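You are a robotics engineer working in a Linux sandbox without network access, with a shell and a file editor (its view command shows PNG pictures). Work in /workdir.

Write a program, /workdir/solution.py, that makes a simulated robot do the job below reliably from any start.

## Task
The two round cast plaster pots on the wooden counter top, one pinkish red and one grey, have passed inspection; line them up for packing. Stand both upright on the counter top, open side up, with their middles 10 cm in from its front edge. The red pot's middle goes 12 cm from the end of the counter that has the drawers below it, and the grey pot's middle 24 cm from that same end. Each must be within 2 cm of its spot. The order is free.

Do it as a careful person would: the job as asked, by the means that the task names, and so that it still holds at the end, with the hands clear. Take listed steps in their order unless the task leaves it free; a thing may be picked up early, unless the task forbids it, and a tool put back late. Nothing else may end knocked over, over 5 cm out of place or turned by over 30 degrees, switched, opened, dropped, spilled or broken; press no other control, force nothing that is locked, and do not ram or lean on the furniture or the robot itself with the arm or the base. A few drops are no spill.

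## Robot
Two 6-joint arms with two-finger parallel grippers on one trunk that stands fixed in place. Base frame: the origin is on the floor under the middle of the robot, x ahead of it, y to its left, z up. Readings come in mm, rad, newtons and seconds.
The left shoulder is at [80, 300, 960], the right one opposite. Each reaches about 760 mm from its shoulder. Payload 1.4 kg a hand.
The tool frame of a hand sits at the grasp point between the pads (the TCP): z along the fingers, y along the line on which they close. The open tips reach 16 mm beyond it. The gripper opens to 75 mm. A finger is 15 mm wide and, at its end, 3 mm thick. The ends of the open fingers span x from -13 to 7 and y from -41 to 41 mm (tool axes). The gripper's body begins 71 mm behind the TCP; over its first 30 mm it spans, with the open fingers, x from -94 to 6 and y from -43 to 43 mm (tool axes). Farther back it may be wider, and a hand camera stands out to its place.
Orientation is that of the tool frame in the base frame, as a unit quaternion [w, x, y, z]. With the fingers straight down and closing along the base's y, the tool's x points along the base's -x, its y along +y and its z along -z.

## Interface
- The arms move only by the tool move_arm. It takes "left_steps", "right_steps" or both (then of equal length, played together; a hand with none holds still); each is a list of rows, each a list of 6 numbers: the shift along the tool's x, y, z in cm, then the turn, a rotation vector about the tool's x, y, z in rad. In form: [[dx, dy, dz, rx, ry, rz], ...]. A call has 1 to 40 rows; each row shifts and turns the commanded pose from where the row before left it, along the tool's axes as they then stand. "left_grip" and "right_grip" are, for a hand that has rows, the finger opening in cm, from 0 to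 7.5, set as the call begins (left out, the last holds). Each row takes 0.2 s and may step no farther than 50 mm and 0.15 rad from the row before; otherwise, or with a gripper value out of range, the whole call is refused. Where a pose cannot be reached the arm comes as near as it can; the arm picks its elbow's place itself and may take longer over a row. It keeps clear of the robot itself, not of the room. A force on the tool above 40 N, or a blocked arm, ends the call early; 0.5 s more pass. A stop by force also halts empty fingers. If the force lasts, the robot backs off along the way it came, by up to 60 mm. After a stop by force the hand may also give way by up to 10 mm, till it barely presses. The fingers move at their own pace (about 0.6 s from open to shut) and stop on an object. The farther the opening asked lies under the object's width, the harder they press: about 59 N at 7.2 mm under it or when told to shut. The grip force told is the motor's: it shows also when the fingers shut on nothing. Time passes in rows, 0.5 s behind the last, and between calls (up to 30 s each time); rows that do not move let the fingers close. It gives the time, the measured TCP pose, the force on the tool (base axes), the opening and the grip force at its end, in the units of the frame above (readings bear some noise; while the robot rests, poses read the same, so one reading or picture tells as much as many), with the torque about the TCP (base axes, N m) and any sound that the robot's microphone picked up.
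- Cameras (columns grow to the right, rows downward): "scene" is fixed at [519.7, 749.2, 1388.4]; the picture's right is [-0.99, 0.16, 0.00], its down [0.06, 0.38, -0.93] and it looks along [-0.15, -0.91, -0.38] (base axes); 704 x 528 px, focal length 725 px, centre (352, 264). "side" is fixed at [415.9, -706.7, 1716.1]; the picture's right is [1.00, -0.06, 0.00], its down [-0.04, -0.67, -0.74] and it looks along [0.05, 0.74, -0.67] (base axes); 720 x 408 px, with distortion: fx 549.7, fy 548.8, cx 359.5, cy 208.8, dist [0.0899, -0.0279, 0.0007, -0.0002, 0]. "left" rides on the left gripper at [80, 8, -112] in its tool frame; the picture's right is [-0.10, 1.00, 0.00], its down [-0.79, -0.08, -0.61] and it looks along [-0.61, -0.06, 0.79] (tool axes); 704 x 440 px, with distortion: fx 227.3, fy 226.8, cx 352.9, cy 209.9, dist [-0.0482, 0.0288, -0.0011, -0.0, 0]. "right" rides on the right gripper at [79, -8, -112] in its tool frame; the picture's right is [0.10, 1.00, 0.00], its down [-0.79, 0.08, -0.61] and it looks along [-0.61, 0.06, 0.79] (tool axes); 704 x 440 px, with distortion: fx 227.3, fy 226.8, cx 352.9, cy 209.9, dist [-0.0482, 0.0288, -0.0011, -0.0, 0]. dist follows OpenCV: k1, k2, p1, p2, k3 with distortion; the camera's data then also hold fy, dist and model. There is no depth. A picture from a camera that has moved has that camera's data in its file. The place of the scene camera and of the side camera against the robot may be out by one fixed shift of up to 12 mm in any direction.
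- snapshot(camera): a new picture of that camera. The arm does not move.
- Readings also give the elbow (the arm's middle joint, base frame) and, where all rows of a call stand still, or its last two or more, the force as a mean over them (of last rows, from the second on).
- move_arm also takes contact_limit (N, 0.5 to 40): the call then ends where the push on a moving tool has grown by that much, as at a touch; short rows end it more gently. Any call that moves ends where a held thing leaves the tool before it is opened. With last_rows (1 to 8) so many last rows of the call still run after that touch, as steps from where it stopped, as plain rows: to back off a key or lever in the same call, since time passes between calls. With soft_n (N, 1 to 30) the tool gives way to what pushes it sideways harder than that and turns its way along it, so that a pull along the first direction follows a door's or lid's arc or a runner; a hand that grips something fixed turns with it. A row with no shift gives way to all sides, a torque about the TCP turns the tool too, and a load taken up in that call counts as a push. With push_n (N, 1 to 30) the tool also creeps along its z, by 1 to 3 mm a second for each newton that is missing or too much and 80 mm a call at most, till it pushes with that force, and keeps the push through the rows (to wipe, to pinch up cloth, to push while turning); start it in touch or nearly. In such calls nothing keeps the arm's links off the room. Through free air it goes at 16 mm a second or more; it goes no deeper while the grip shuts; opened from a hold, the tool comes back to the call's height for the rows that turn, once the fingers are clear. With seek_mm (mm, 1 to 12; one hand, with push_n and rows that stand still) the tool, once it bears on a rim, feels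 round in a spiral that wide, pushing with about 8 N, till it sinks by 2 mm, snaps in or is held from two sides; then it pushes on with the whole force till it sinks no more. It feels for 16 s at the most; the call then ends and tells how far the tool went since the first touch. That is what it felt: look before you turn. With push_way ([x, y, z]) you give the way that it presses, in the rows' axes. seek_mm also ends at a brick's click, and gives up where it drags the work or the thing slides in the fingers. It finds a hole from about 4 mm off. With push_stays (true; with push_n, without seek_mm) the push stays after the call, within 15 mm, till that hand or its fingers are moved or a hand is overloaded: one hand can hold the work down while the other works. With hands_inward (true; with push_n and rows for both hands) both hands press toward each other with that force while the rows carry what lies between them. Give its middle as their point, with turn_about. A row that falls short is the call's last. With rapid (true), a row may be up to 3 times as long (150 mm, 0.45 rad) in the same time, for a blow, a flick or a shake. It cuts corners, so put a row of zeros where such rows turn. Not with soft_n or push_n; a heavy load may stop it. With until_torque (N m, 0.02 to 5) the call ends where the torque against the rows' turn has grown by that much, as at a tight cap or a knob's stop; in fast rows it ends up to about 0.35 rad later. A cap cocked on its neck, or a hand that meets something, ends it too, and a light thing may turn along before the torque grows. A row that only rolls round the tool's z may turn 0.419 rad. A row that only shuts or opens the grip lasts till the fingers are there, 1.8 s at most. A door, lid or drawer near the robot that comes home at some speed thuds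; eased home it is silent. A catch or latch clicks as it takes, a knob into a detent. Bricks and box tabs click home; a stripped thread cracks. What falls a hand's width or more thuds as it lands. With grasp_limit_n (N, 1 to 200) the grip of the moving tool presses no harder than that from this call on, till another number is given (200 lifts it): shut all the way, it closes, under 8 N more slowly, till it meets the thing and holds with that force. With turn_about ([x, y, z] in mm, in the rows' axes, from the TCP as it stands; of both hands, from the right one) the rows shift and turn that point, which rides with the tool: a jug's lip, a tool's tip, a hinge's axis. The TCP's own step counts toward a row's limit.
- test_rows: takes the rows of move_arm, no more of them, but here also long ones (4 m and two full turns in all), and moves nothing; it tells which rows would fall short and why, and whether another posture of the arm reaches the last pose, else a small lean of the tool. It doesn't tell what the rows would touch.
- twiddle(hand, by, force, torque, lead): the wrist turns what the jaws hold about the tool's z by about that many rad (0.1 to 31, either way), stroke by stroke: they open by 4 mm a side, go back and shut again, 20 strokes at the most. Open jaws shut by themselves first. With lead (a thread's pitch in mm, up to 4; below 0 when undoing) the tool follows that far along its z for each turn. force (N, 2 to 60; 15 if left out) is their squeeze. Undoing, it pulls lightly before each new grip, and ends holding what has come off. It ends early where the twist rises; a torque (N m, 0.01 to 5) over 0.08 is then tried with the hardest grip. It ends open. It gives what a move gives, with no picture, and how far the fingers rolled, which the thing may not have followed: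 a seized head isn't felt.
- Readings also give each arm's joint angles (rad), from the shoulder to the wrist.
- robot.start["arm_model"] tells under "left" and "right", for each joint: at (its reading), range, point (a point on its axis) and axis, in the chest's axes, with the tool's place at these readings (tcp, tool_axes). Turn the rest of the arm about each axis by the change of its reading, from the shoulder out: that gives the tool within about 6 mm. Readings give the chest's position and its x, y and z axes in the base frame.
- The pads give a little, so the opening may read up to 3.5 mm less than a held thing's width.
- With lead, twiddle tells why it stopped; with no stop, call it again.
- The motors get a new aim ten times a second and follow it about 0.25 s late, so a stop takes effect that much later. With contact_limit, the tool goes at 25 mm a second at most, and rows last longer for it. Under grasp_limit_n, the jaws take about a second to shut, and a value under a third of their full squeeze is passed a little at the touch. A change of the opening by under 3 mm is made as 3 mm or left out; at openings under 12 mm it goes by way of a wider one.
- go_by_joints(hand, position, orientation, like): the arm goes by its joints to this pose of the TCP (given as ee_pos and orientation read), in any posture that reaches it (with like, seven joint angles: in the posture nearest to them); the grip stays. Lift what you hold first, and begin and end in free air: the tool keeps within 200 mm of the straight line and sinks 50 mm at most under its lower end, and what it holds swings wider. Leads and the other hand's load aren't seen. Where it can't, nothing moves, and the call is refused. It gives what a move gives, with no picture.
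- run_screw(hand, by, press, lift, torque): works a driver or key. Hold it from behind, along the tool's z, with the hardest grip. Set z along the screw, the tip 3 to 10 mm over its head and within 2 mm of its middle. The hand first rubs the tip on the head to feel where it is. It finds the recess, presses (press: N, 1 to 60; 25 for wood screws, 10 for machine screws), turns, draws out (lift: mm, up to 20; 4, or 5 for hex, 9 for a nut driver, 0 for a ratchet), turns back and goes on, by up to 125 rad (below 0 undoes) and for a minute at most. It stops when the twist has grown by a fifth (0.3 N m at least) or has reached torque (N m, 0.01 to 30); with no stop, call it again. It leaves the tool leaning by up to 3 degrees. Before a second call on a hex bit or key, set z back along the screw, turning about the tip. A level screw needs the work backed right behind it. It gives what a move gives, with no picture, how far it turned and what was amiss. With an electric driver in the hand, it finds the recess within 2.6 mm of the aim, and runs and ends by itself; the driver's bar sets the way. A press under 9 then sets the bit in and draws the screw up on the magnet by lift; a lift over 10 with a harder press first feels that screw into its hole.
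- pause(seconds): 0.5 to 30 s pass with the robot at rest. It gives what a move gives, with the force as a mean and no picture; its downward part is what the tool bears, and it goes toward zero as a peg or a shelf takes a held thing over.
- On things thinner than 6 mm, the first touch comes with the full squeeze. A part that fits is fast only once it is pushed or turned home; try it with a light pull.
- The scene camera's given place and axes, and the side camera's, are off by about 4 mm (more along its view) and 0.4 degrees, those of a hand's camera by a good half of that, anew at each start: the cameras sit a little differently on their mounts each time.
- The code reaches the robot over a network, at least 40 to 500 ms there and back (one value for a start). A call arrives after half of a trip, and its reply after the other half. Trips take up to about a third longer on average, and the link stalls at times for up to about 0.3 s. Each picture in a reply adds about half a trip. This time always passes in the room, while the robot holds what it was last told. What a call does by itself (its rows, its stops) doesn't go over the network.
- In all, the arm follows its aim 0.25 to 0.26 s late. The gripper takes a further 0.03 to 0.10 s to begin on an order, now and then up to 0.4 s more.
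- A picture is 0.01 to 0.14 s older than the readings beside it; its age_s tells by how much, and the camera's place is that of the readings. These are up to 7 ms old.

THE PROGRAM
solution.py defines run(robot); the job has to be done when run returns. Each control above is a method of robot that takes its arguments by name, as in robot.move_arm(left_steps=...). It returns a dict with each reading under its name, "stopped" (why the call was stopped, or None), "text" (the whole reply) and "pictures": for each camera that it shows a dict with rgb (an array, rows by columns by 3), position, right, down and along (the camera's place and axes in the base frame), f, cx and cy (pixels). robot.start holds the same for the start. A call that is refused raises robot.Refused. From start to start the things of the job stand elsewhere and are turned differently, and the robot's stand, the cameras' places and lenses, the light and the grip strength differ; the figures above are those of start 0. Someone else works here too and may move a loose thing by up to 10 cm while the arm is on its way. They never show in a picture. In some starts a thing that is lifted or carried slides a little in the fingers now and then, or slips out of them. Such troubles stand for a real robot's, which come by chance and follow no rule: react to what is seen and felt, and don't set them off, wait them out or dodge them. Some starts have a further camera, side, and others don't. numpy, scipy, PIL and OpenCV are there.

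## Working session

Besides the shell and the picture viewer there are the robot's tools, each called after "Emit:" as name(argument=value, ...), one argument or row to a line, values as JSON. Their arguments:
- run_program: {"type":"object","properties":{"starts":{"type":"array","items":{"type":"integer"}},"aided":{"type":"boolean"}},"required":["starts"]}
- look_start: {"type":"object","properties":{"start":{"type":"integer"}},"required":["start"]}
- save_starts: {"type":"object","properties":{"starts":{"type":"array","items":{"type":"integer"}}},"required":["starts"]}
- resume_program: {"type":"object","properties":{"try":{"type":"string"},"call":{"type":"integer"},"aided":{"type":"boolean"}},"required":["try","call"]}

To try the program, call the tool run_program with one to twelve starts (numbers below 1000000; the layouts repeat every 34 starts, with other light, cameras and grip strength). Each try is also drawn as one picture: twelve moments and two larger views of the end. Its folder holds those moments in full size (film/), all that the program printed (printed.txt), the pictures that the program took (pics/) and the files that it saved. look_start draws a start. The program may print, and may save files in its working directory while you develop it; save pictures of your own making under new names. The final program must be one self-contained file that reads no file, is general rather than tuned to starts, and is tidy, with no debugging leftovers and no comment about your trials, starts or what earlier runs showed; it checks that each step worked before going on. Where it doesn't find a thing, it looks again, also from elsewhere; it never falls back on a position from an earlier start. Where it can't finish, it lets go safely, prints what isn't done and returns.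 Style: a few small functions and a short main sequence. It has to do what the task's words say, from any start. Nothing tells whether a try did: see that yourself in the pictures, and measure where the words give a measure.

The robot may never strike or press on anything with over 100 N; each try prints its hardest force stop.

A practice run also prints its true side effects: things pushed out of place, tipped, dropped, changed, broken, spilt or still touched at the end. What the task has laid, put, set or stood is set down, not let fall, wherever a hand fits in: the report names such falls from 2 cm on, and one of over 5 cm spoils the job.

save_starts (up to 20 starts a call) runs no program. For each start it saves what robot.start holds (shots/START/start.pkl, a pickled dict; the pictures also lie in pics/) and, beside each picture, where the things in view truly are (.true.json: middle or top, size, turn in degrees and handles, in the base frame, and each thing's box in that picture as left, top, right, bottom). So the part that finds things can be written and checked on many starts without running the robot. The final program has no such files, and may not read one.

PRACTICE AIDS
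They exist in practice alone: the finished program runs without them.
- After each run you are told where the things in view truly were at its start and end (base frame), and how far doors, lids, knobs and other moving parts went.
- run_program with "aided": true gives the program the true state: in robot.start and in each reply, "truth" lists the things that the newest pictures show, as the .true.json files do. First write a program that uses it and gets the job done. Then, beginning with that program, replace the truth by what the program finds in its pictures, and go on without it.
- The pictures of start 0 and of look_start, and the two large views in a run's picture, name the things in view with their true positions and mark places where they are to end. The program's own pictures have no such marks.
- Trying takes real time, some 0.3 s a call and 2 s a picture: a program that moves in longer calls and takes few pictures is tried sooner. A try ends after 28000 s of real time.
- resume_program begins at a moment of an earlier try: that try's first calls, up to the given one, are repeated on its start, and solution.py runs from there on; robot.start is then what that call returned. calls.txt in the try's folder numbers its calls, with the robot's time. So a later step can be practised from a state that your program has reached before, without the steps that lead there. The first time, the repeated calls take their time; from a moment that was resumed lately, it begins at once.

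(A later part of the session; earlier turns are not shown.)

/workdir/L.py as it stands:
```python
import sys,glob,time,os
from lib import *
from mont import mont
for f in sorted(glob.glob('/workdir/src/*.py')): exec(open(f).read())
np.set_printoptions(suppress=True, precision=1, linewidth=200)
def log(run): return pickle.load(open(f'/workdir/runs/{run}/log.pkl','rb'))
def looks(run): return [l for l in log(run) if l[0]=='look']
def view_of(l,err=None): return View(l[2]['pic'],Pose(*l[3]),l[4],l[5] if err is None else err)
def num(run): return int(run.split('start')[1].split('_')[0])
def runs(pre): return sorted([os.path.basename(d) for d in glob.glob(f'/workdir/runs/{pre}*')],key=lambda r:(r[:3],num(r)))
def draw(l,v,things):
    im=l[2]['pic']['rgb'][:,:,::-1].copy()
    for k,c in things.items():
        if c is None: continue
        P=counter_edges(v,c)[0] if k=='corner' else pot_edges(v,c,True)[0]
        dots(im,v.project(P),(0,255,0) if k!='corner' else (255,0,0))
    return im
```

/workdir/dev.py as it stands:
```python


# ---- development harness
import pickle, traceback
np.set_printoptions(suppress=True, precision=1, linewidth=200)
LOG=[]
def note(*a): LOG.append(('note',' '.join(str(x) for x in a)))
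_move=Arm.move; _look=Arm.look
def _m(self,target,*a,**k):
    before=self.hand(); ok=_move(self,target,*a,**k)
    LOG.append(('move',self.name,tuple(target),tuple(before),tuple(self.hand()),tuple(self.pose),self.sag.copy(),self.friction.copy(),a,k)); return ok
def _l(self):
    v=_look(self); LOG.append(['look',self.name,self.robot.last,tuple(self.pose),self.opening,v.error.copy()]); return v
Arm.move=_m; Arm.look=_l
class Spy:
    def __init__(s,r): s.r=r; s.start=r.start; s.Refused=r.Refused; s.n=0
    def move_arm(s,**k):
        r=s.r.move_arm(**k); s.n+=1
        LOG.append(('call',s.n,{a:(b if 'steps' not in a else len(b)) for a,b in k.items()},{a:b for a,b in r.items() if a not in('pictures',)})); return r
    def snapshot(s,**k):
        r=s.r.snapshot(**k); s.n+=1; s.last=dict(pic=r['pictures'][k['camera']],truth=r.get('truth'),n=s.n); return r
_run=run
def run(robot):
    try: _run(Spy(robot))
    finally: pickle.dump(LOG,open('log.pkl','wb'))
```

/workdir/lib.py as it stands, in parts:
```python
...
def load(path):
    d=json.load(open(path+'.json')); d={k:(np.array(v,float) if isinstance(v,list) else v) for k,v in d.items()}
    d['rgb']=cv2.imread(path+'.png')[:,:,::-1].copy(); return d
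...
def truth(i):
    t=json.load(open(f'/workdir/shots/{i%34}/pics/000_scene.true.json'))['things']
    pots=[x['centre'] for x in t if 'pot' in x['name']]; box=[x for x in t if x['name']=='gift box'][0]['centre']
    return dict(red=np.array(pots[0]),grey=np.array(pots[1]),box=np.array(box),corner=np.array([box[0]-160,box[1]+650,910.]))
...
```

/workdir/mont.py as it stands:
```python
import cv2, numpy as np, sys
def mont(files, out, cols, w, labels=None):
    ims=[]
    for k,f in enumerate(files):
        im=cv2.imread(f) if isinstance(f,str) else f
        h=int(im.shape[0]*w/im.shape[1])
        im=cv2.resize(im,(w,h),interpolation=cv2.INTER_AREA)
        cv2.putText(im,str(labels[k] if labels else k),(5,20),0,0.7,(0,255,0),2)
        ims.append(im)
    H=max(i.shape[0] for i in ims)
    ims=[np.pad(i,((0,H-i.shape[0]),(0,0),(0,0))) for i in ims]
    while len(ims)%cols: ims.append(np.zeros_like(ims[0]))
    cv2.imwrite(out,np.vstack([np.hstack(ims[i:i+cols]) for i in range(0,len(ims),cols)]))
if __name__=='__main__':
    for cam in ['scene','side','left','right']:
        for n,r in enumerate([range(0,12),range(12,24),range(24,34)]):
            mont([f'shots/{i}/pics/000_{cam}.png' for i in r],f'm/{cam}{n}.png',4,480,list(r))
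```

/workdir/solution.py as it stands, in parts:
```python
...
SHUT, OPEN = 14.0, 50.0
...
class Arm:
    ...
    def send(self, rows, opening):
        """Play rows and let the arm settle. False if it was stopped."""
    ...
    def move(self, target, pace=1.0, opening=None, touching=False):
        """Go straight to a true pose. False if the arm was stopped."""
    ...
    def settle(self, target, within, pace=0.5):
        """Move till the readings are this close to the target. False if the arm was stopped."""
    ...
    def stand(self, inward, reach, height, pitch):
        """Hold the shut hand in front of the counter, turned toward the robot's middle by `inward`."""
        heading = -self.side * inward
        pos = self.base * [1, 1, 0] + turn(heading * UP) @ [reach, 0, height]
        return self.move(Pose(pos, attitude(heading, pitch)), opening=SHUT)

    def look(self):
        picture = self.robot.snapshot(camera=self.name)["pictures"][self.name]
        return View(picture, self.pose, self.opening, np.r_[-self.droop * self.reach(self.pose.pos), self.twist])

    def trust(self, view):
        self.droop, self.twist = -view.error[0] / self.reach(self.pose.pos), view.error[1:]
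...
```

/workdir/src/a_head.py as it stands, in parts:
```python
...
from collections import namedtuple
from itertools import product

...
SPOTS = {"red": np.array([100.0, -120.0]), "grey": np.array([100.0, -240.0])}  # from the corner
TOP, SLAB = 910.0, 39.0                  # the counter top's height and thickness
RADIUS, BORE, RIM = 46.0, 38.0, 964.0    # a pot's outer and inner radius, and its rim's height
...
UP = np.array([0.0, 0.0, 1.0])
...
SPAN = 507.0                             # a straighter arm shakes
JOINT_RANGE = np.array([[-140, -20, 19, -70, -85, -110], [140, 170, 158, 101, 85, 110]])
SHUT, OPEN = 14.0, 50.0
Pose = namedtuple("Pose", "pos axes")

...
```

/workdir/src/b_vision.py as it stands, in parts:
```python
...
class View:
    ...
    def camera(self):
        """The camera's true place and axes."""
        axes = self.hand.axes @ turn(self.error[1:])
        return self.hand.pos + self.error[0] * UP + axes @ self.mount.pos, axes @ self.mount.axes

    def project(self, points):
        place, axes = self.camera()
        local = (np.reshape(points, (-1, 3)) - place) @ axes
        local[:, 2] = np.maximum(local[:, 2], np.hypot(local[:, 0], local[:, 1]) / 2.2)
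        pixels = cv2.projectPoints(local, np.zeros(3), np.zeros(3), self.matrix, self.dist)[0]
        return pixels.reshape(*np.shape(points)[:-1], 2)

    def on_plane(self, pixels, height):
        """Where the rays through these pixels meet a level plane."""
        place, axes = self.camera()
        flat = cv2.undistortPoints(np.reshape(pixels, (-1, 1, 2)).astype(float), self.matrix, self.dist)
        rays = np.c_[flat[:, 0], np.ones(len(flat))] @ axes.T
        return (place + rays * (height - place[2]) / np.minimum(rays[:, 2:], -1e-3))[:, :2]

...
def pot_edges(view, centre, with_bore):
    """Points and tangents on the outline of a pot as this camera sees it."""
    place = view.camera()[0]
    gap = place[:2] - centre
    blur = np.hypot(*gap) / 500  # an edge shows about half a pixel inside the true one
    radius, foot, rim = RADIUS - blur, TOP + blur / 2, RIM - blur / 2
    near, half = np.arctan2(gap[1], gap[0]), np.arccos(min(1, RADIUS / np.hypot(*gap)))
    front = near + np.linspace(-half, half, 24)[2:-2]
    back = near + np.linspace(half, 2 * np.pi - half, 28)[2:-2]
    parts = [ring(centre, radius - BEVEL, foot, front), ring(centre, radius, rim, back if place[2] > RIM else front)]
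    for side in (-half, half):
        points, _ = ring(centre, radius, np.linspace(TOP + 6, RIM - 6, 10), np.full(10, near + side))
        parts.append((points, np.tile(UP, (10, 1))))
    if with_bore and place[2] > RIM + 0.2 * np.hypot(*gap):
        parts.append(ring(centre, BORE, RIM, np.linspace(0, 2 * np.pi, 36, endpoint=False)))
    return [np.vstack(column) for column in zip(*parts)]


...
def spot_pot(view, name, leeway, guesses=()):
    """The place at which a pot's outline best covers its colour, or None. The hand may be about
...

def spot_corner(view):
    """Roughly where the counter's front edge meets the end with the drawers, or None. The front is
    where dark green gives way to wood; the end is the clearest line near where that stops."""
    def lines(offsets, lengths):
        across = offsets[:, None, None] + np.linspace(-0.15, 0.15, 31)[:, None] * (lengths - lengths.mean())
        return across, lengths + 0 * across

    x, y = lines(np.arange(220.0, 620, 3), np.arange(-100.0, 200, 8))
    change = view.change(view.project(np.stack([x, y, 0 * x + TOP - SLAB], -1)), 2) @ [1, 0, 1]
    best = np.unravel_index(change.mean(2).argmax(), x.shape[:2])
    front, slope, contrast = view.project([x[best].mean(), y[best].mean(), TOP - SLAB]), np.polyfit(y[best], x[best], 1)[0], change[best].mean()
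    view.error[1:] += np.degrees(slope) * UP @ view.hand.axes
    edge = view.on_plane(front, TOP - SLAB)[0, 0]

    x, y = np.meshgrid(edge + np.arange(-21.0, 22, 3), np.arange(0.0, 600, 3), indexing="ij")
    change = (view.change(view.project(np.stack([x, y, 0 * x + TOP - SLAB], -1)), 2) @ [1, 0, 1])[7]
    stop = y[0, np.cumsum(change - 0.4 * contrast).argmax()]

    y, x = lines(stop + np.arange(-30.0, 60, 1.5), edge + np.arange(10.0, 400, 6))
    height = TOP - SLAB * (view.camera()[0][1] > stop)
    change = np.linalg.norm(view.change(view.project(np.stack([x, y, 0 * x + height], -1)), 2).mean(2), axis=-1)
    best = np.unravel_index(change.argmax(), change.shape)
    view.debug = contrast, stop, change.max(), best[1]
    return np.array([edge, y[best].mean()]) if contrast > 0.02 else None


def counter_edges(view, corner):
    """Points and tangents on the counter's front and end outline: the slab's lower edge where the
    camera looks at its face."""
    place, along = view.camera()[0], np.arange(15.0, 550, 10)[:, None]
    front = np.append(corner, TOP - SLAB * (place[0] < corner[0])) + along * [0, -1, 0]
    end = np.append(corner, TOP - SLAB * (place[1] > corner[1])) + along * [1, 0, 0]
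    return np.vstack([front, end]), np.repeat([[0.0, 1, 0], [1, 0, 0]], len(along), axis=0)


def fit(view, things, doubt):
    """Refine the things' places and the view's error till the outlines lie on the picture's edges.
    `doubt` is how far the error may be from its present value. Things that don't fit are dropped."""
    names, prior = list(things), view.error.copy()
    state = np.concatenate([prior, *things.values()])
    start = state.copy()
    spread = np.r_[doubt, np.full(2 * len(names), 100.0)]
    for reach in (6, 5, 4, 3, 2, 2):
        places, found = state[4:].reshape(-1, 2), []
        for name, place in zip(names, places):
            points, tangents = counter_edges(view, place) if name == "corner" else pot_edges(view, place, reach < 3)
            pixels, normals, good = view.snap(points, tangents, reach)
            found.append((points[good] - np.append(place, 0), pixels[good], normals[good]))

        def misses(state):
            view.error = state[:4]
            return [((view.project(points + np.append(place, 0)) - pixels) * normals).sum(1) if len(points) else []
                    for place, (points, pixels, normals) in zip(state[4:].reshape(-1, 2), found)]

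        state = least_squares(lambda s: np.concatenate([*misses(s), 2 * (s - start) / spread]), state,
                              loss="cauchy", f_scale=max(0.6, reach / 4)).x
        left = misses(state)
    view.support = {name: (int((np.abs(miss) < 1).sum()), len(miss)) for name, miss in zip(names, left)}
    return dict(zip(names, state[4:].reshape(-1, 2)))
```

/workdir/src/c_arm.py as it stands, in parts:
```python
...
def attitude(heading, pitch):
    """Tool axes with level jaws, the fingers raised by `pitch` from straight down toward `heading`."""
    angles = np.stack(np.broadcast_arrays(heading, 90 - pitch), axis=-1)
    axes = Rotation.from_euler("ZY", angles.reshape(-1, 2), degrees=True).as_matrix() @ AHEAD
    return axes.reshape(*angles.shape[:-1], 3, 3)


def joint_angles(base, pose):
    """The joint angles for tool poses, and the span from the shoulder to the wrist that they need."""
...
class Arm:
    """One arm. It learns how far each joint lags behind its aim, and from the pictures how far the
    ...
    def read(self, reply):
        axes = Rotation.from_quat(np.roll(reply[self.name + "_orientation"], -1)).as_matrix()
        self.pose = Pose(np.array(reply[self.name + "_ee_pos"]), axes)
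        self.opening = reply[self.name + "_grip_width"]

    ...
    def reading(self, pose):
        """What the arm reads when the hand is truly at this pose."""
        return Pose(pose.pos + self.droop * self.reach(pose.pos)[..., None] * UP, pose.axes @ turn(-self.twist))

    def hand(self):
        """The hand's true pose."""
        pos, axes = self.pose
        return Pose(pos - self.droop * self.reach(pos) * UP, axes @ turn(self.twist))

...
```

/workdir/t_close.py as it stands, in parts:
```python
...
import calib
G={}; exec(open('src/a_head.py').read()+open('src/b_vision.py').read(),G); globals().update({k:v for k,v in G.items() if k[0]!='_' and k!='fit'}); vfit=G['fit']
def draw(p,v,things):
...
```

```bash
cd /workdir; python3 - <<'E'
s=open('src/b_vision.py').read()
s=s.replace("blur = np.hypot(*gap) / 500  # an edge shows about half a pixel inside the true one","blur = np.hypot(*gap) / 800  # an edge shows a little inside the true one")
a=s.index("def spot_corner"); b=s.index("def counter_edges")
s=s[:a]+'''def fan(offsets, lengths):
    """Lines at these offsets, each with a range of slopes: their points' two coordinates."""
    across = offsets[:, None, None] + np.linspace(-0.15, 0.15, 31)[:, None] * (lengths - lengths.mean())
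    return np.broadcast_arrays(across, lengths)


def spot_corner(view):
    """Roughly where the counter's front edge meets the end with the drawers, or None. The front is
    where dark green gives way to wood; the end is the clearest line near where that stops."""
    def change(x, y, height=TOP - SLAB):
        return view.change(view.project(np.stack([x, y, 0 * x + height], -1)), 2)

    x, y = fan(np.arange(220.0, 620, 3), np.arange(-100.0, 200, 8))
    contrast = change(x, y).mean(2) @ [1, 0, 1]
    best = np.unravel_index(contrast.argmax(), contrast.shape)
    pixel = view.project([x[best].mean(), y[best].mean(), TOP - SLAB])
    view.error[1:] += np.degrees(np.polyfit(y[best], x[best], 1)[0]) * UP @ view.hand.axes
    front = view.on_plane(pixel, TOP - SLAB)[0, 0]

    x, y = np.meshgrid(front + np.arange(-21.0, 22, 3), np.arange(0.0, 600, 3), indexing="ij")
    stop = y[0, np.cumsum(change(x, y)[7] @ [1, 0, 1] - 0.4 * contrast[best]).argmax()]

    y, x = fan(stop + np.arange(-30.0, 60, 1.5), front + np.arange(10.0, 400, 6))
    clarity = np.linalg.norm(change(x, y, TOP - SLAB * (view.camera()[0][1] > stop)).mean(2), axis=-1)
    end = y[np.unravel_index(clarity.argmax(), clarity.shape)].mean()
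    in_sight = view.project([front, end + 30, TOP - SLAB])[1] > 5
    view.debug = contrast.max(), stop, clarity.max(), 0
    return np.array([front, end]) if contrast.max() > 0.04 and clarity.max() > 0.004 and in_sight else None


def spot_box(view):
    """The gift box as an obstacle, or None: the part of the counter that it hides at its foot and
    near its lid alike."""
    mask = cv2.morphologyEx(view.masks["box"], cv2.MORPH_CLOSE, np.ones((9, 9)))
    outlines = cv2.findContours(mask, cv2.RETR_EXTERNAL, cv2.CHAIN_APPROX_SIMPLE)[0]
    pixels = max(outlines, key=cv2.contourArea, default=None)
    if pixels is None or cv2.contourArea(pixels) < 600:
        return None
    foot, lid = view.on_plane(pixels, TOP), view.on_plane(pixels, TOP + 75)
    return Obstacle(np.maximum(foot.min(0), lid.min(0)), np.minimum(foot.max(0), lid.max(0)), 4, TOP + 115)


'''+s[b:]
s=s.replace('''    view.support = {name: (int((np.abs(miss) < 1).sum()), len(miss)) for name, miss in zip(names, left)}
    return dict(zip(names, state[4:].reshape(-1, 2)))''','''    view.support = {name: (int((np.abs(miss) < 1).sum()), len(miss)) for name, miss in zip(names, left)}
    return {name: place for name, place, miss in zip(names, state[4:].reshape(-1, 2), left)
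            if (np.abs(miss) < 1).sum() > max(20, 0.55 * len(miss))}''')
open('src/b_vision.py','w').write(s)
s=open('src/a_head.py').read()
s=s.replace('''Pose = namedtuple("Pose", "pos axes")''','''HOVER, LOOK, NEAR, HOLD, CARRY = (132, 120), (66, 75), (38, 20), (0, 0), (14, 0)  # up and back from the pinch

Pose = namedtuple("Pose", "pos axes")
Obstacle = namedtuple("Obstacle", "low high radius top")  # a rectangle widened by the radius
Grip = namedtuple("Grip", "side skew pitch")  # which wall, and the fingers' heading and slant
Hop = namedtuple("Hop", "name arm grip end")''').replace("from itertools import product","from functools import lru_cache\nfrom itertools import product")
open('src/a_head.py','w').write(s)
E
cat > src/d_plan.py <<'E'


# ---------------------------------------------------------------- planning

GRIPS = np.array(list(product((-1, 1), (0, -17, 17, -35, 35), range(25, 66, 5))), float)
HAND = np.array([[x, side * y, z] for side in (-1, 1) for x, y, z in (
    (7, 29, 16), (-8, 29, 16), (7, 38, -25), (-36, 38, -25), (8, 47, -66), (-94, 47, -70), (8, 45, -105),
    (-5, 35, -170), (45, 8, -125), (90, 19, -102), (90, 19, -124))], float)  # its outermost points


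def distance(a, b):
    return float(np.linalg.norm(np.subtract(a, b)))


def hand_pose(arm, grip, place, stage):
    """The hand's pose at a stage of pinching the side wall of a pot at this place."""
    gap, (rise, back) = place - arm.base[:2], np.transpose(stage)
    axes = attitude(np.degrees(np.arctan2(gap[..., 1], gap[..., 0])) + grip.skew, grip.pitch)
    aside, height = grip.side * (RADIUS + BORE) / 2, RIM - 12 + 0.14 * grip.pitch + rise
    across, ahead = axes[..., 1], np.cross(axes[..., 1], UP)
    shift = sum(np.asarray(length)[..., None] * way for length, way in ((aside, across), (-back, ahead), (height, UP)))
    return Pose(place @ np.eye(2, 3) + shift, axes)


def clearance(points, obstacles):
    """How far each point is from the nearest obstacle."""
    flat = points[..., :2]
    return np.min([np.maximum(np.linalg.norm(flat - flat.clip(low, high), axis=-1) - radius, points[..., 2] - top)
                   for low, high, radius, top in obstacles], axis=0)


def best_grip(arm, start, end, obstacles):
    """The cost of carrying a pot straight to `end` with this arm's best grip, and that grip."""
    gaps = clearance(np.linspace([*start, TOP], [*end, TOP], 40), obstacles) - RADIUS
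    if gaps.min() < min(8, gaps[0] - 1):
        return np.inf, None
    stages = [HOVER, LOOK, NEAR, *[HOLD] * 12, NEAR, LOOK, HOVER]
    grips = Grip(*GRIPS.T[..., None])
    poses = hand_pose(arm, grips, np.vstack([[start] * 3, np.linspace(start, end, 12), [end] * 3]), stages)
    angles, span = joint_angles(arm.base, arm.reading(poses))
    room = clearance(poses.pos[..., None, :] + HAND @ poses.axes.swapaxes(-1, -2), obstacles).min((1, 2))
    cost = (np.abs(grips.pitch[:, 0] - 35) / 100 + np.abs(grips.skew[:, 0]) / 150
            + (np.maximum(0, span.max(1) - 488) / 14) ** 2 + (np.maximum(0, 28 - room) / 14) ** 2)
    bent = (angles != angles.clip(*JOINT_RANGE)).any((1, 2))
    cost[bent | (room < 0) | (span.max(1) > SPAN + 18)] = np.inf
    squeeze = (max(0, min(24, gaps[0]) - gaps.min()) / 10) ** 2
    return 1 + distance(start, end) / 1000 + squeeze + cost.min(), Grip(*GRIPS[cost.argmin()])


def next_hop(arms, scene, goals):
    """The first hop of the cheapest way to bring these pots to their goals, with one stop on the way
    where that helps. None if no pot can be brought nearer."""
    stops = [tuple(scene["corner"] + offset) for offset in product((90, 160, 230), range(-100, -560, -75))]

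    @lru_cache(None)
    def hop(name, start, end, other):
        obstacles = [Obstacle(other, other, RADIUS, RIM)] + [scene["box"]] * ("box" in scene)
        options = [(*best_grip(arm, start, end, obstacles), arm) for arm in arms]
        cost, grip, arm = min(options, key=lambda option: option[0])
        return cost, Hop(name, arm, grip, np.array(end))

    def search(places, spare):
        todo = [(name, goal) for name, goal in targets.items() if places[name] != goal]
        best = sum(20 + distance(places[name], goal) / 20 for name, goal in todo), None
        for name, end in todo + list(product(SPOTS, stops)) * spare:
            if best[0] > len(todo) + 1.5 * (end != targets[name]):
                cost, first = hop(name, places[name], end, *(places[other] for other in SPOTS if other != name))
                if cost < best[0]:
                    cost += search({**places, name: end}, spare and end == targets[name])[0]
                    best = min(best, (cost, first), key=lambda option: option[0])
        return best

    targets = {name: tuple(goals.get(name, scene[name])) for name in SPOTS}
    return search({name: tuple(scene[name]) for name in SPOTS}, True)[1]
E
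cat > t_plan.py <<'E'
from L import *
class R_:
    def __init__(s,i): s.start=pickle.load(open(f'shots/{i}/start.pkl','rb'))
def scene_of(i):
    T=truth(i); b=T['box'][:2]
    return dict(red=T['red'][:2],grey=T['grey'][:2],corner=T['corner'][:2],box=Obstacle(b-80,b+80,4,1025))
def plan(sc,arms):
    out=[]; sc=dict(sc)
    for k in range(6):
        goals={n:sc['corner']+o for n,o in SPOTS.items() if distance(sc[n],sc['corner']+o)>7}
        if not goals: return True,out
        h=next_hop(arms,sc,goals)
        if h is None: break
        o=sc['red' if h.name=='grey' else 'grey']; c=best_grip(h.arm,sc[h.name],h.end,[Obstacle(o,o,46,964),sc['box']])[0]
        sp=joint_angles(h.arm.base,hand_pose(h.arm,h.grip,sc[h.name],HOLD))[1]
        out.append(f"{h.name[0]}{h.arm.name[0].upper()} {[int(x) for x in h.grip]} {'' if distance(h.end,sc['corner']+SPOTS[h.name])<1 else (h.end-sc['corner']).round()} c{c:.1f} L{sp:.0f}"); sc[h.name]=h.end
    return False,out
if __name__=='__main__':
  for i in range(34):
    r=R_(i); arms=[Arm(r,'left'),Arm(r,'right')]; t=time.time(); print(i,*plan(scene_of(i),arms),round(time.time()-t,1))
E
python3 t_plan.py
```

```text
0 True ['rL [-1, 0, 50]  c1.4 L477', 'gR [-1, -17, 50]  c1.6 L489'] 0.1
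1 True ['rL [-1, 0, 45]  c1.3 L473', 'gL [-1, 0, 35]  c1.1 L448'] 0.1
2 True ['rR [1, -17, 60]  c1.7 L477', 'gR [1, 17, 35]  c1.3 L383'] 0.6
3 True ['gR [1, 0, 35] [  90. -475.] c1.1 L457', 'rR [1, 17, 65]  c3.6 L507', 'gR [1, 17, 35]  c1.3 L361'] 2.0
4 True ['rL [-1, 0, 60]  c1.5 L489', 'gR [-1, 0, 35]  c1.1 L403'] 0.7
5 True ['rL [1, 17, 65]  c1.8 L492', 'gR [-1, 0, 35]  c1.2 L439'] 0.8
6 True ['rL [-1, -17, 65]  c3.8 L509', 'gL [-1, 0, 55]  c1.4 L486'] 1.0
7 True ['rL [-1, 0, 60]  c1.5 L487', 'gR [1, 17, 35]  c1.4 L448'] 0.1
8 True ['rR [1, 0, 55]  c1.4 L477', 'gR [-1, 0, 35]  c1.1 L402'] 0.7
9 True ['rL [-1, 0, 60]  c1.5 L473', 'gL [-1, 0, 40]  c1.3 L484'] 0.7
10 True ['rL [-1, -17, 65]  c2.4 L499', 'gR [1, 0, 35]  c1.2 L365'] 1.4
11 True ['rR [-1, 0, 60]  c1.6 L485', 'gR [1, 0, 40]  c1.6 L487'] 0.7
12 True ['gR [1, 0, 35] [  90. -475.] c1.1 L457', 'rR [1, 0, 65]  c1.7 L483', 'gR [1, 0, 35]  c1.2 L356'] 1.5
13 True ['rL [-1, 0, 40]  c1.2 L482', 'gR [-1, -17, 55]  c1.8 L491'] 0.0
14 True ['rL [1, 0, 65]  c1.5 L481', 'gR [-1, 0, 35]  c1.1 L396'] 0.6
15 True ['rL [-1, 0, 40]  c1.3 L482', 'gL [-1, 0, 35]  c1.2 L480'] 0.1
16 True ['rR [1, 0, 55]  c1.5 L478', 'gR [1, 17, 35]  c1.4 L396'] 0.7
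17 True ['rL [-1, 0, 55]  c1.4 L480', 'gR [1, 0, 50]  c2.0 L478'] 0.1
18 True ['gR [1, 0, 40] [  90. -475.] c1.2 L490', 'rR [1, 17, 65]  c2.2 L496', 'gR [1, 17, 35]  c1.3 L370'] 1.8
19 True ['rL [-1, -17, 65]  c1.8 L492', 'gR [1, 17, 40]  c1.4 L480'] 0.7
20 True ['rL [-1, 0, 65]  c1.6 L481', 'gR [1, 0, 55]  c2.1 L473'] 1.1
21 True ['rL [-1, 0, 35]  c1.2 L484', 'gR [-1, -17, 40]  c1.4 L481'] 0.1
22 True ['rL [-1, 0, 40]  c1.3 L477', 'gR [1, 0, 40]  c1.5 L471'] 0.0
23 True ['rR [-1, 0, 45]  c1.3 L479', 'gR [1, 17, 40]  c1.5 L471'] 0.0
24 True ['gR [1, 0, 35] [  90. -475.] c1.2 L476', 'rR [1, 0, 60]  c1.6 L478', 'gR [1, 0, 35]  c1.2 L356'] 1.7
25 True ['rL [-1, 0, 50]  c1.4 L472', 'gR [1, 17, 35]  c1.4 L481'] 0.0
26 True ['rR [-1, 0, 50]  c1.4 L484', 'gR [1, 0, 45]  c1.6 L479'] 0.0
27 True ['rL [1, 0, 45]  c1.3 L480', 'gR [-1, 0, 35]  c1.1 L423'] 0.0
28 True ['rR [1, -17, 55]  c1.7 L478', 'gR [1, 0, 35]  c1.3 L354'] 0.7
29 True ['rL [1, 0, 55]  c1.4 L475', 'gL [-1, 0, 35]  c1.1 L480'] 0.8
30 True ['rL [-1, 0, 45]  c1.3 L477', 'gR [-1, 0, 65]  c1.6 L488'] 0.0
31 True ['rR [1, -17, 60]  c1.7 L478', 'gR [-1, 0, 35]  c1.2 L365'] 0.7
32 True ['rL [-1, 0, 55]  c1.4 L476', 'gR [-1, 0, 35]  c1.1 L456'] 0.1
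33 True ['rR [1, 17, 65]  c1.7 L489', 'gR [1, 0, 45]  c2.0 L492'] 1.2
```

```bash
cd /workdir; cat > src/e_job.py <<'E'


# ---------------------------------------------------------------- the job

PARKED = -25, 220, 1120, 35
VIEWPOINTS = (-60, -8), (-60, 14), (-190, 12), (-40, -22), (-130, 0)  # inside the counter's end, heading


def survey(arm, known):
    """Find the corner, the pots and the box, from as many viewpoints as that takes."""
    corner = known.get("corner", arm.base[:2] + [290, 10])
    offsets, scene = {}, {name: known[name] for name in ("box",) if name in known}
    for inside, heading in VIEWPOINTS:
        for _ in range(3):
            arm.move(Pose(np.append(corner + [-50, inside], 1115), attitude(heading, 28)), opening=SHUT)
            view = arm.look()
            found = {"corner": spot_corner(view), **{name: spot_pot(view, name, 1) for name in SPOTS}}
            found = fit(view, {name: place for name, place in found.items() if place is not None}, [10, 3, 3, 3])
            if "corner" not in found:
                break
            arm.trust(view)
            corner, aimed = found["corner"], distance(corner, found["corner"]) < 25
            if aimed:
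                offsets = {**{name: found[name] - corner for name in found}, **offsets}
                box = spot_box(view) if heading < 0 else None
                scene.update({"box": box} if box else {})
                break
        if len(offsets) == 1 + len(SPOTS):
            break
    return {**scene, **{name: corner + offset for name, offset in offsets.items()}}


def close_in(hop, place):
    """Bring the open fingers astride the pot's wall, looking again at each stage. Gives the pot's
    place as this hand sees it, or None if the pot has gone or the hand didn't get there."""
    name, arm, grip, _ = hop
    arm.move(hand_pose(arm, grip, place, HOVER), opening=OPEN)
    for stage, leeway, doubt in ((LOOK, 35, 3), (NEAR, 12, 1), (HOLD, 12, 0.5)):
        for _ in range(3):
            if not arm.settle(hand_pose(arm, grip, place, stage), 6 if stage == LOOK else 3):
                return None
            view = arm.look()
            seen = spot_pot(view, name, 5 * doubt, [place])
            seen = fit(view, {} if seen is None else {name: seen}, np.multiply([5, 1, 1, 1], doubt)).get(name)
            if seen is None or distance(seen, place) > leeway:
                return None
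            arm.trust(view)
            place = seen
            if distance(arm.hand().pos, hand_pose(arm, grip, place, stage).pos) < (25 if stage == LOOK else 6):
                break
    return place if distance(arm.hand().pos, hand_pose(arm, grip, place, HOLD).pos) < 12 else None


def holds(arm):
    return 4 < arm.opening < 26


def carry(arm, grip, start, end):
    """Pinch the pot and carry it just above the wood, for as long as it stays in the fingers."""
    arm.send([[0] * 6] * 3, 0)
    way = np.linspace(start, end, int(distance(start, end) / 120) + 2)
    for place in way:
        if not (holds(arm) and arm.settle(hand_pose(arm, grip, place, CARRY), 5)):
            return False
    return holds(arm) and arm.settle(hand_pose(arm, grip, end, (6, 0)), 2.5)


def let_go(arm):
    """Lower what the hand holds till the counter bears it, open, and rise clear of the pot."""
    pos, axes = arm.hand()
    for depth in range(6, 50, 6):
        height = arm.hand().pos[2]
        if not (holds(arm) and arm.move(Pose(pos - depth * UP, axes), 0.4, touching=True)):
            break
        if arm.hand().pos[2] > max(height - 2, pos[2] - depth + 6):
            break
    if holds(arm):
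        arm.move(arm.hand(), touching=True)
        arm.send([[0] * 6] * 2, OPEN)
    for height, slope in ((1000, 0.55), (1090, 1.0)):
        pos = arm.hand().pos
        arm.move(Pose(pos + max(0, height - pos[2]) * (UP - slope * np.cross(axes[:, 1], UP)), axes), 0.6)


def shift_pot(hop, place):
    """Carry out one hop. On a short one, the goal moves with what this hand makes of the pot's place."""
    seen = close_in(hop, place)
    if seen is not None:
        carry(hop.arm, hop.grip, seen, hop.end + (seen - place) * (distance(place, hop.end) < 60))
    let_go(hop.arm)


def astray(scene, within):
    """The goals of the pots that are farther than this from them."""
    goals = {name: scene["corner"] + spot for name, spot in SPOTS.items()}
    return {name: goal for name, goal in goals.items() if distance(scene[name], goal) > within}


def run(robot):
    left, right = arms = Arm(robot, "left"), Arm(robot, "right")
    for arm in arms:
        pos, axes = arm.pose
        arm.move(Pose(np.append(pos[:2] - [10, 0], max(pos[2], RIM + 30)), axes))
        arm.stand(*PARKED)
    scene = {}
    for attempt in range(14):
        scene = survey(left, scene)
        print({name: np.round(place - scene["corner"]) for name, place in scene.items() if name in SPOTS})
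        if not all(name in scene for name in ("corner", *SPOTS)):
            continue
        hop = next_hop(arms, scene, astray(scene, 7 + attempt / 2))
        if hop is None:
            break
        if hop.arm is right:
            left.stand(*PARKED)
        shift_pot(hop, scene[hop.name])
        if hop.arm is right:
            right.stand(*PARKED)
    left.stand(*PARKED)
E
python3 - <<'E'
s=open('/workdir/dev.py').read()
s=s.replace("class Spy:","""def spy(name):
    f=globals()[name]
    def g(*a,**k):
        LOG.append(('in',name)); r=f(*a,**k)
        if name=='next_hop' and r is not None: LOG.append(('out',name,(r.name,r.arm.name,tuple(r.grip),r.end)))
        elif name=='fit': LOG.append(('out',name,r,a[0].error.copy(),dict(a[0].support)))
        elif name=='survey': LOG.append(('out',name,{k:(tuple(v) if k=='box' else v) for k,v in r.items()}))
        else: LOG.append(('out',name,r))
        return r
    globals()[name]=g
for _n in ('next_hop','fit','survey','close_in','carry','let_go'): spy(_n)
class Spy:""")
open('/workdir/dev.py','w').write(s)
s=open('/workdir/src/b_vision.py').read()
s=s.replace('''    names, prior = list(things), view.error.copy()
''','''    names, prior = list(things), view.error.copy()
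    view.support = {}
''')
open('/workdir/src/b_vision.py','w').write(s)
E
cat > mk.sh <<'E'
#!/bin/bash
cd /workdir; cat src/*.py > solution.py; [ "$1" = final ] || cat dev.py >> solution.py; python3 -c "import ast;ast.parse(open('solution.py').read())"
E
chmod +x mk.sh; ./mk.sh
cat > tr.py <<'E'
from L import *
def tp(t):
    if not t: return ''
    t=t['things'] if isinstance(t,dict) else t
    return ' '.join(f"{np.round(x['centre']).astype(int)}t{x.get('tilt',0):.0f}" for x in t if 'pot' in x['name'])
def trace(run,full=False):
    print('==',run); stage=''
    for l in log(run):
        if l[0]=='in': stage=l[1] if l[1]!='fit' else stage
        elif l[0]=='call':
            r=l[3]; h='left' if 'left_steps' in l[2] else 'right'; last=(l[1],round(r['clock']),r[h+'_grip_width'],r[h+'_finger_force'],np.round(r[h+'_ft_force']).astype(int))
            if r['stopped'] or 'out of reach' in r['text']: print('   STOP',l[1],stage,r['stopped'] or 'out of reach')
            ex=[x for x in r['text'].split('\n') if 'sound' in x.lower() or 'heard' in x.lower()]
            if ex: print('   ',ex)
        elif l[0]=='move' and full and stage in('close_in','carry','let_go'):
            e=np.degrees(Rotation.from_matrix(l[2][1].T@l[4][1]).as_rotvec())
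            print('  ',stage[:5],*last[:2],'to',l[2][0].round(),'e',l[4][0]-l[2][0],'r',e.round(),'w',*last[2:])
        elif l[0]=='look': tr=l[2]['truth']; n=l[2]['n']
        elif l[0]=='out':
            if l[1]=='fit':
                if full: print('   fit',n,{k[0]:v.round().tolist() for k,v in l[2].items()},l[3],list(l[4].values()),'|',tp(tr))
            elif l[1]=='survey': s=l[2]; print(' survey',{k[0]:(v-s['corner']-SPOTS[k]).round().tolist() if k in SPOTS else np.round(v[:2]).tolist() for k,v in s.items()},'|',tp(tr))
            elif l[1]=='next_hop' and l[2]: print(' hop',l[2][0],l[2][1],np.array(l[2][2]).astype(int),l[2][3].round())
            elif l[1] in('close_in','carry') and (l[2] is None or l[2] is False): print('  FAILED',l[1],last)
if __name__=='__main__':
    for run in runs(sys.argv[1]): trace(run,len(sys.argv)>2)
E
```

```text
(no output)
```

Emit:
run_program(
  starts=[35,40],
  aided=true,
)

```text
start 35: the program ran to its end; ended at 119 s after 57 calls; force stops 0; side effects: none; picture: runs/007_start35/film.png
truly, at the start (base frame, mm): candle pot middle [601.0, 75.0, 937.0], turned -176.0 degrees; candle pot middle [446.0, -35.0, 937.0], turned -52.0 degrees; box lid middle [490.0, -350.0, 1007.0], turned -82.0 degrees; gift box middle [490.0, -350.0, 958.0], turned -82.0 degrees; left hot plate heat dial middle [443.0, -735.0, 953.0], turned to 210.0 degrees (shut 210.0, open 0.0); saucepan middle [523.0, -688.0, 1062.0], turned 145.0 degrees
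truly, at the end (base frame, mm): candle pot middle [437.0, 175.0, 937.0], turned -171.0 degrees; candle pot middle [434.0, 55.0, 937.0], turned -45.0 degrees; box lid middle [490.0, -350.0, 1007.0], turned -82.0 degrees; gift box middle [490.0, -350.0, 958.0], turned -82.0 degrees; left hot plate heat dial middle [443.0, -735.0, 953.0], turned to 210.0 degrees (shut 210.0, open 0.0)
truly, parts that move: left hot plate heat dial turns from 210 (shut) to 0 (open) degrees: 210 at the start, 210 to 210 on the way, 210 at the end; top stock counter drawer slides from 0 (shut) to 475 (open) mm: 0 at the start, 0 to 0 on the way, 0 at the end; double wall unit light button slides from 0 (shut) to 2 (open) mm: -0 at the start, -0 to -0 on the way, -0 at the end; second stock counter drawer slides from 0 (shut) to 475 (open) mm: 0 at the start, 0 to 0 on the way, 0 at the end
{'red': array([ 271., -223.]), 'grey': array([ 116., -334.])}
{'red': array([ 106., -123.]), 'grey': array([ 116., -334.])}
{'red': array([ 106., -123.]), 'grey': array([ 103., -244.])}

start 40: the program ran to its end; ended at 318 s after 130 calls; force stops 0; side effects: none; picture: runs/007_start40/film.png
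truly, at the start (base frame, mm): candle pot middle [735.0, 70.0, 937.0], turned 65.0 degrees; candle pot middle [555.0, -112.0, 937.0], turned -81.0 degrees; gift box middle [640.0, -350.0, 958.0], turned -82.0 degrees; box lid middle [640.0, -350.0, 1007.0], turned -82.0 degrees; top stock counter drawer middle [727.0, -29.0, 778.0], slid to 0.0 (shut 0.0, open 475.0)
truly, at the end (base frame, mm): candle pot middle [578.0, 183.0, 937.0], turned 60.0 degrees; candle pot middle [555.0, -112.0, 937.0], turned -81.0 degrees; box lid middle [640.0, -350.0, 1007.0], turned -82.0 degrees; gift box middle [640.0, -350.0, 958.0], turned -82.0 degrees
truly, parts that move: top stock counter drawer slides from 0 (shut) to 475 (open) mm: 0 at the start, 0 to 0 on the way, 0 at the end; second stock counter drawer slides from 0 (shut) to 475 (open) mm: 0 at the start, 0 to 0 on the way, 0 at the end; double wall unit light button slides from 0 (shut) to 2 (open) mm: -0 at the start, -0 to -0 on the way, -0 at the end
{'red': array([ 255., -229.]), 'grey': array([  74., -412.])}
{'red': array([  97., -115.]), 'grey': array([  74., -410.])}
{'red': array([  97., -116.]), 'grey': array([  74., -411.])}
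{'red': array([  97., -115.]), 'grey': array([  74., -410.])}
{'red': array([  97., -116.]), 'grey': array([  74., -410.])}
{'red': array([  97., -116.]), 'grey': array([  74., -410.])}
{'red': array([  97., -116.]), 'grey': array([  74., -411.])}
{'red': array([  97., -115.]), 'grey': array([  74., -410.])}
{'red': array([  97., -116.]), 'grey': array([  74., -412.])}
{'red': array([  97., -115.]), 'grey': array([  74., -409.])}
{'red': array([  97., -116.]), 'grey': array([  74., -410.])}
{'red': array([  97., -116.]), 'grey': array([  74., -412.])}
{'red': array([  97., -116.]), 'grey': array([  74., -411.])}
{'red': array([  97., -117.]), 'grey': array([  74., -412.])}
```

```bash
cd /workdir; ls; ls runs; wc -l src/*; cat mk.sh; cat dev.py; cat tr.py
```

```text
L.py
base.py
calib.py
dev.py
jfit.py
kin.py
lib.py
m
mk.sh
mont.py
p2.py
p3.py
p4.py
pics
plot.py
runs
shots
showlog.py
solution.py
src
start0
summ.py
t_bias.py
t_cl2.py
t_close.py
t_col.py
t_mask.py
t_plan.py
t_shape.py
t_sur.py
tr.py
003_start0
003_start3
004_start0
004_start10
004_start16
004_start3
004_start32
004_start4
004_start6
005_start1
005_start10
006_start34
006_start37
006_start40
006_start42
006_start43
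006_start44
006_start50
006_start52
006_start66
007_start35
007_start40
   50 src/a_head.py
  227 src/b_vision.py
  125 src/c_arm.py
   74 src/d_plan.py
  119 src/e_job.py
  595 total
#!/bin/bash
cd /workdir; cat src/*.py > solution.py; [ "$1" = final ] || cat dev.py >> solution.py; python3 -c "import ast;ast.parse(open('solution.py').read())"


# ---- development harness
import pickle, traceback
np.set_printoptions(suppress=True, precision=1, linewidth=200)
LOG=[]
def note(*a): LOG.append(('note',' '.join(str(x) for x in a)))
_move=Arm.move; _look=Arm.look
def _m(self,target,*a,**k):
    before=self.hand(); ok=_move(self,target,*a,**k)
    LOG.append(('move',self.name,tuple(target),tuple(before),tuple(self.hand()),tuple(self.pose),self.sag.copy(),self.friction.copy(),a,k)); return ok
def _l(self):
    v=_look(self); LOG.append(['look',self.name,self.robot.last,tuple(self.pose),self.opening,v.error.copy()]); return v
Arm.move=_m; Arm.look=_l
def spy(name):
    f=globals()[name]
    def g(*a,**k):
        LOG.append(('in',name)); r=f(*a,**k)
        if name=='next_hop' and r is not None: LOG.append(('out',name,(r.name,r.arm.name,tuple(r.grip),r.end)))
        elif name=='fit': LOG.append(('out',name,r,a[0].error.copy(),dict(a[0].support)))
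        elif name=='survey': LOG.append(('out',name,{k:(tuple(v) if k=='box' else v) for k,v in r.items()}))
        else: LOG.append(('out',name,r))
        return r
    globals()[name]=g
for _n in ('next_hop','fit','survey','close_in','carry','let_go'): spy(_n)
class Spy:
    def __init__(s,r): s.r=r; s.start=r.start; s.Refused=r.Refused; s.n=0
    def move_arm(s,**k):
        r=s.r.move_arm(**k); s.n+=1
        LOG.append(('call',s.n,{a:(b if 'steps' not in a else len(b)) for a,b in k.items()},{a:b for a,b in r.items() if a not in('pictures',)})); return r
    def snapshot(s,**k):
        r=s.r.snapshot(**k); s.n+=1; s.last=dict(pic=r['pictures'][k['camera']],truth=r.get('truth'),n=s.n); return r
_run=run
def run(robot):
    try: _run(Spy(robot))
    finally: pickle.dump(LOG,open('log.pkl','wb'))
from L import *
def tp(t):
    if not t: return ''
    t=t['things'] if isinstance(t,dict) else t
    return ' '.join(f"{np.round(x['centre']).astype(int)}t{x.get('tilt',0):.0f}" for x in t if 'pot' in x['name'])
def trace(run,full=False):
    print('==',run); stage=''
    for l in log(run):
        if l[0]=='in': stage=l[1] if l[1]!='fit' else stage
        elif l[0]=='call':
            r=l[3]; h='left' if 'left_steps' in l[2] else 'right'; last=(l[1],round(r['clock']),r[h+'_grip_width'],r[h+'_finger_force'],np.round(r[h+'_ft_force']).astype(int))
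            if r['stopped'] or 'out of reach' in r['text']: print('   STOP',l[1],stage,r['stopped'] or 'out of reach')
            ex=[x for x in r['text'].split('\n') if 'sound' in x.lower() or 'heard' in x.lower()]
            if ex: print('   ',ex)
        elif l[0]=='move' and full and stage in('close_in','carry','let_go'):
            e=np.degrees(Rotation.from_matrix(l[2][1].T@l[4][1]).as_rotvec())
            print('  ',stage[:5],*last[:2],'to',l[2][0].round(),'e',l[4][0]-l[2][0],'r',e.round(),'w',*last[2:])
        elif l[0]=='look': tr=l[2]['truth']; n=l[2]['n']
        elif l[0]=='out':
            if l[1]=='fit':
                if full: print('   fit',n,{k[0]:v.round().tolist() for k,v in l[2].items()},l[3],list(l[4].values()),'|',tp(tr))
            elif l[1]=='survey': s=l[2]; print(' survey',{k[0]:(v-s['corner']-SPOTS[k]).round().tolist() if k in SPOTS else np.round(v[:2]).tolist() for k,v in s.items()},'|',tp(tr))
            elif l[1]=='next_hop' and l[2]: print(' hop',l[2][0],l[2][1],np.array(l[2][2]).astype(int),l[2][3].round())
            elif l[1] in('close_in','carry') and (l[2] is None or l[2] is False): print('  FAILED',l[1],last)
if __name__=='__main__':
    for run in runs(sys.argv[1]): trace(run,len(sys.argv)>2)
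```

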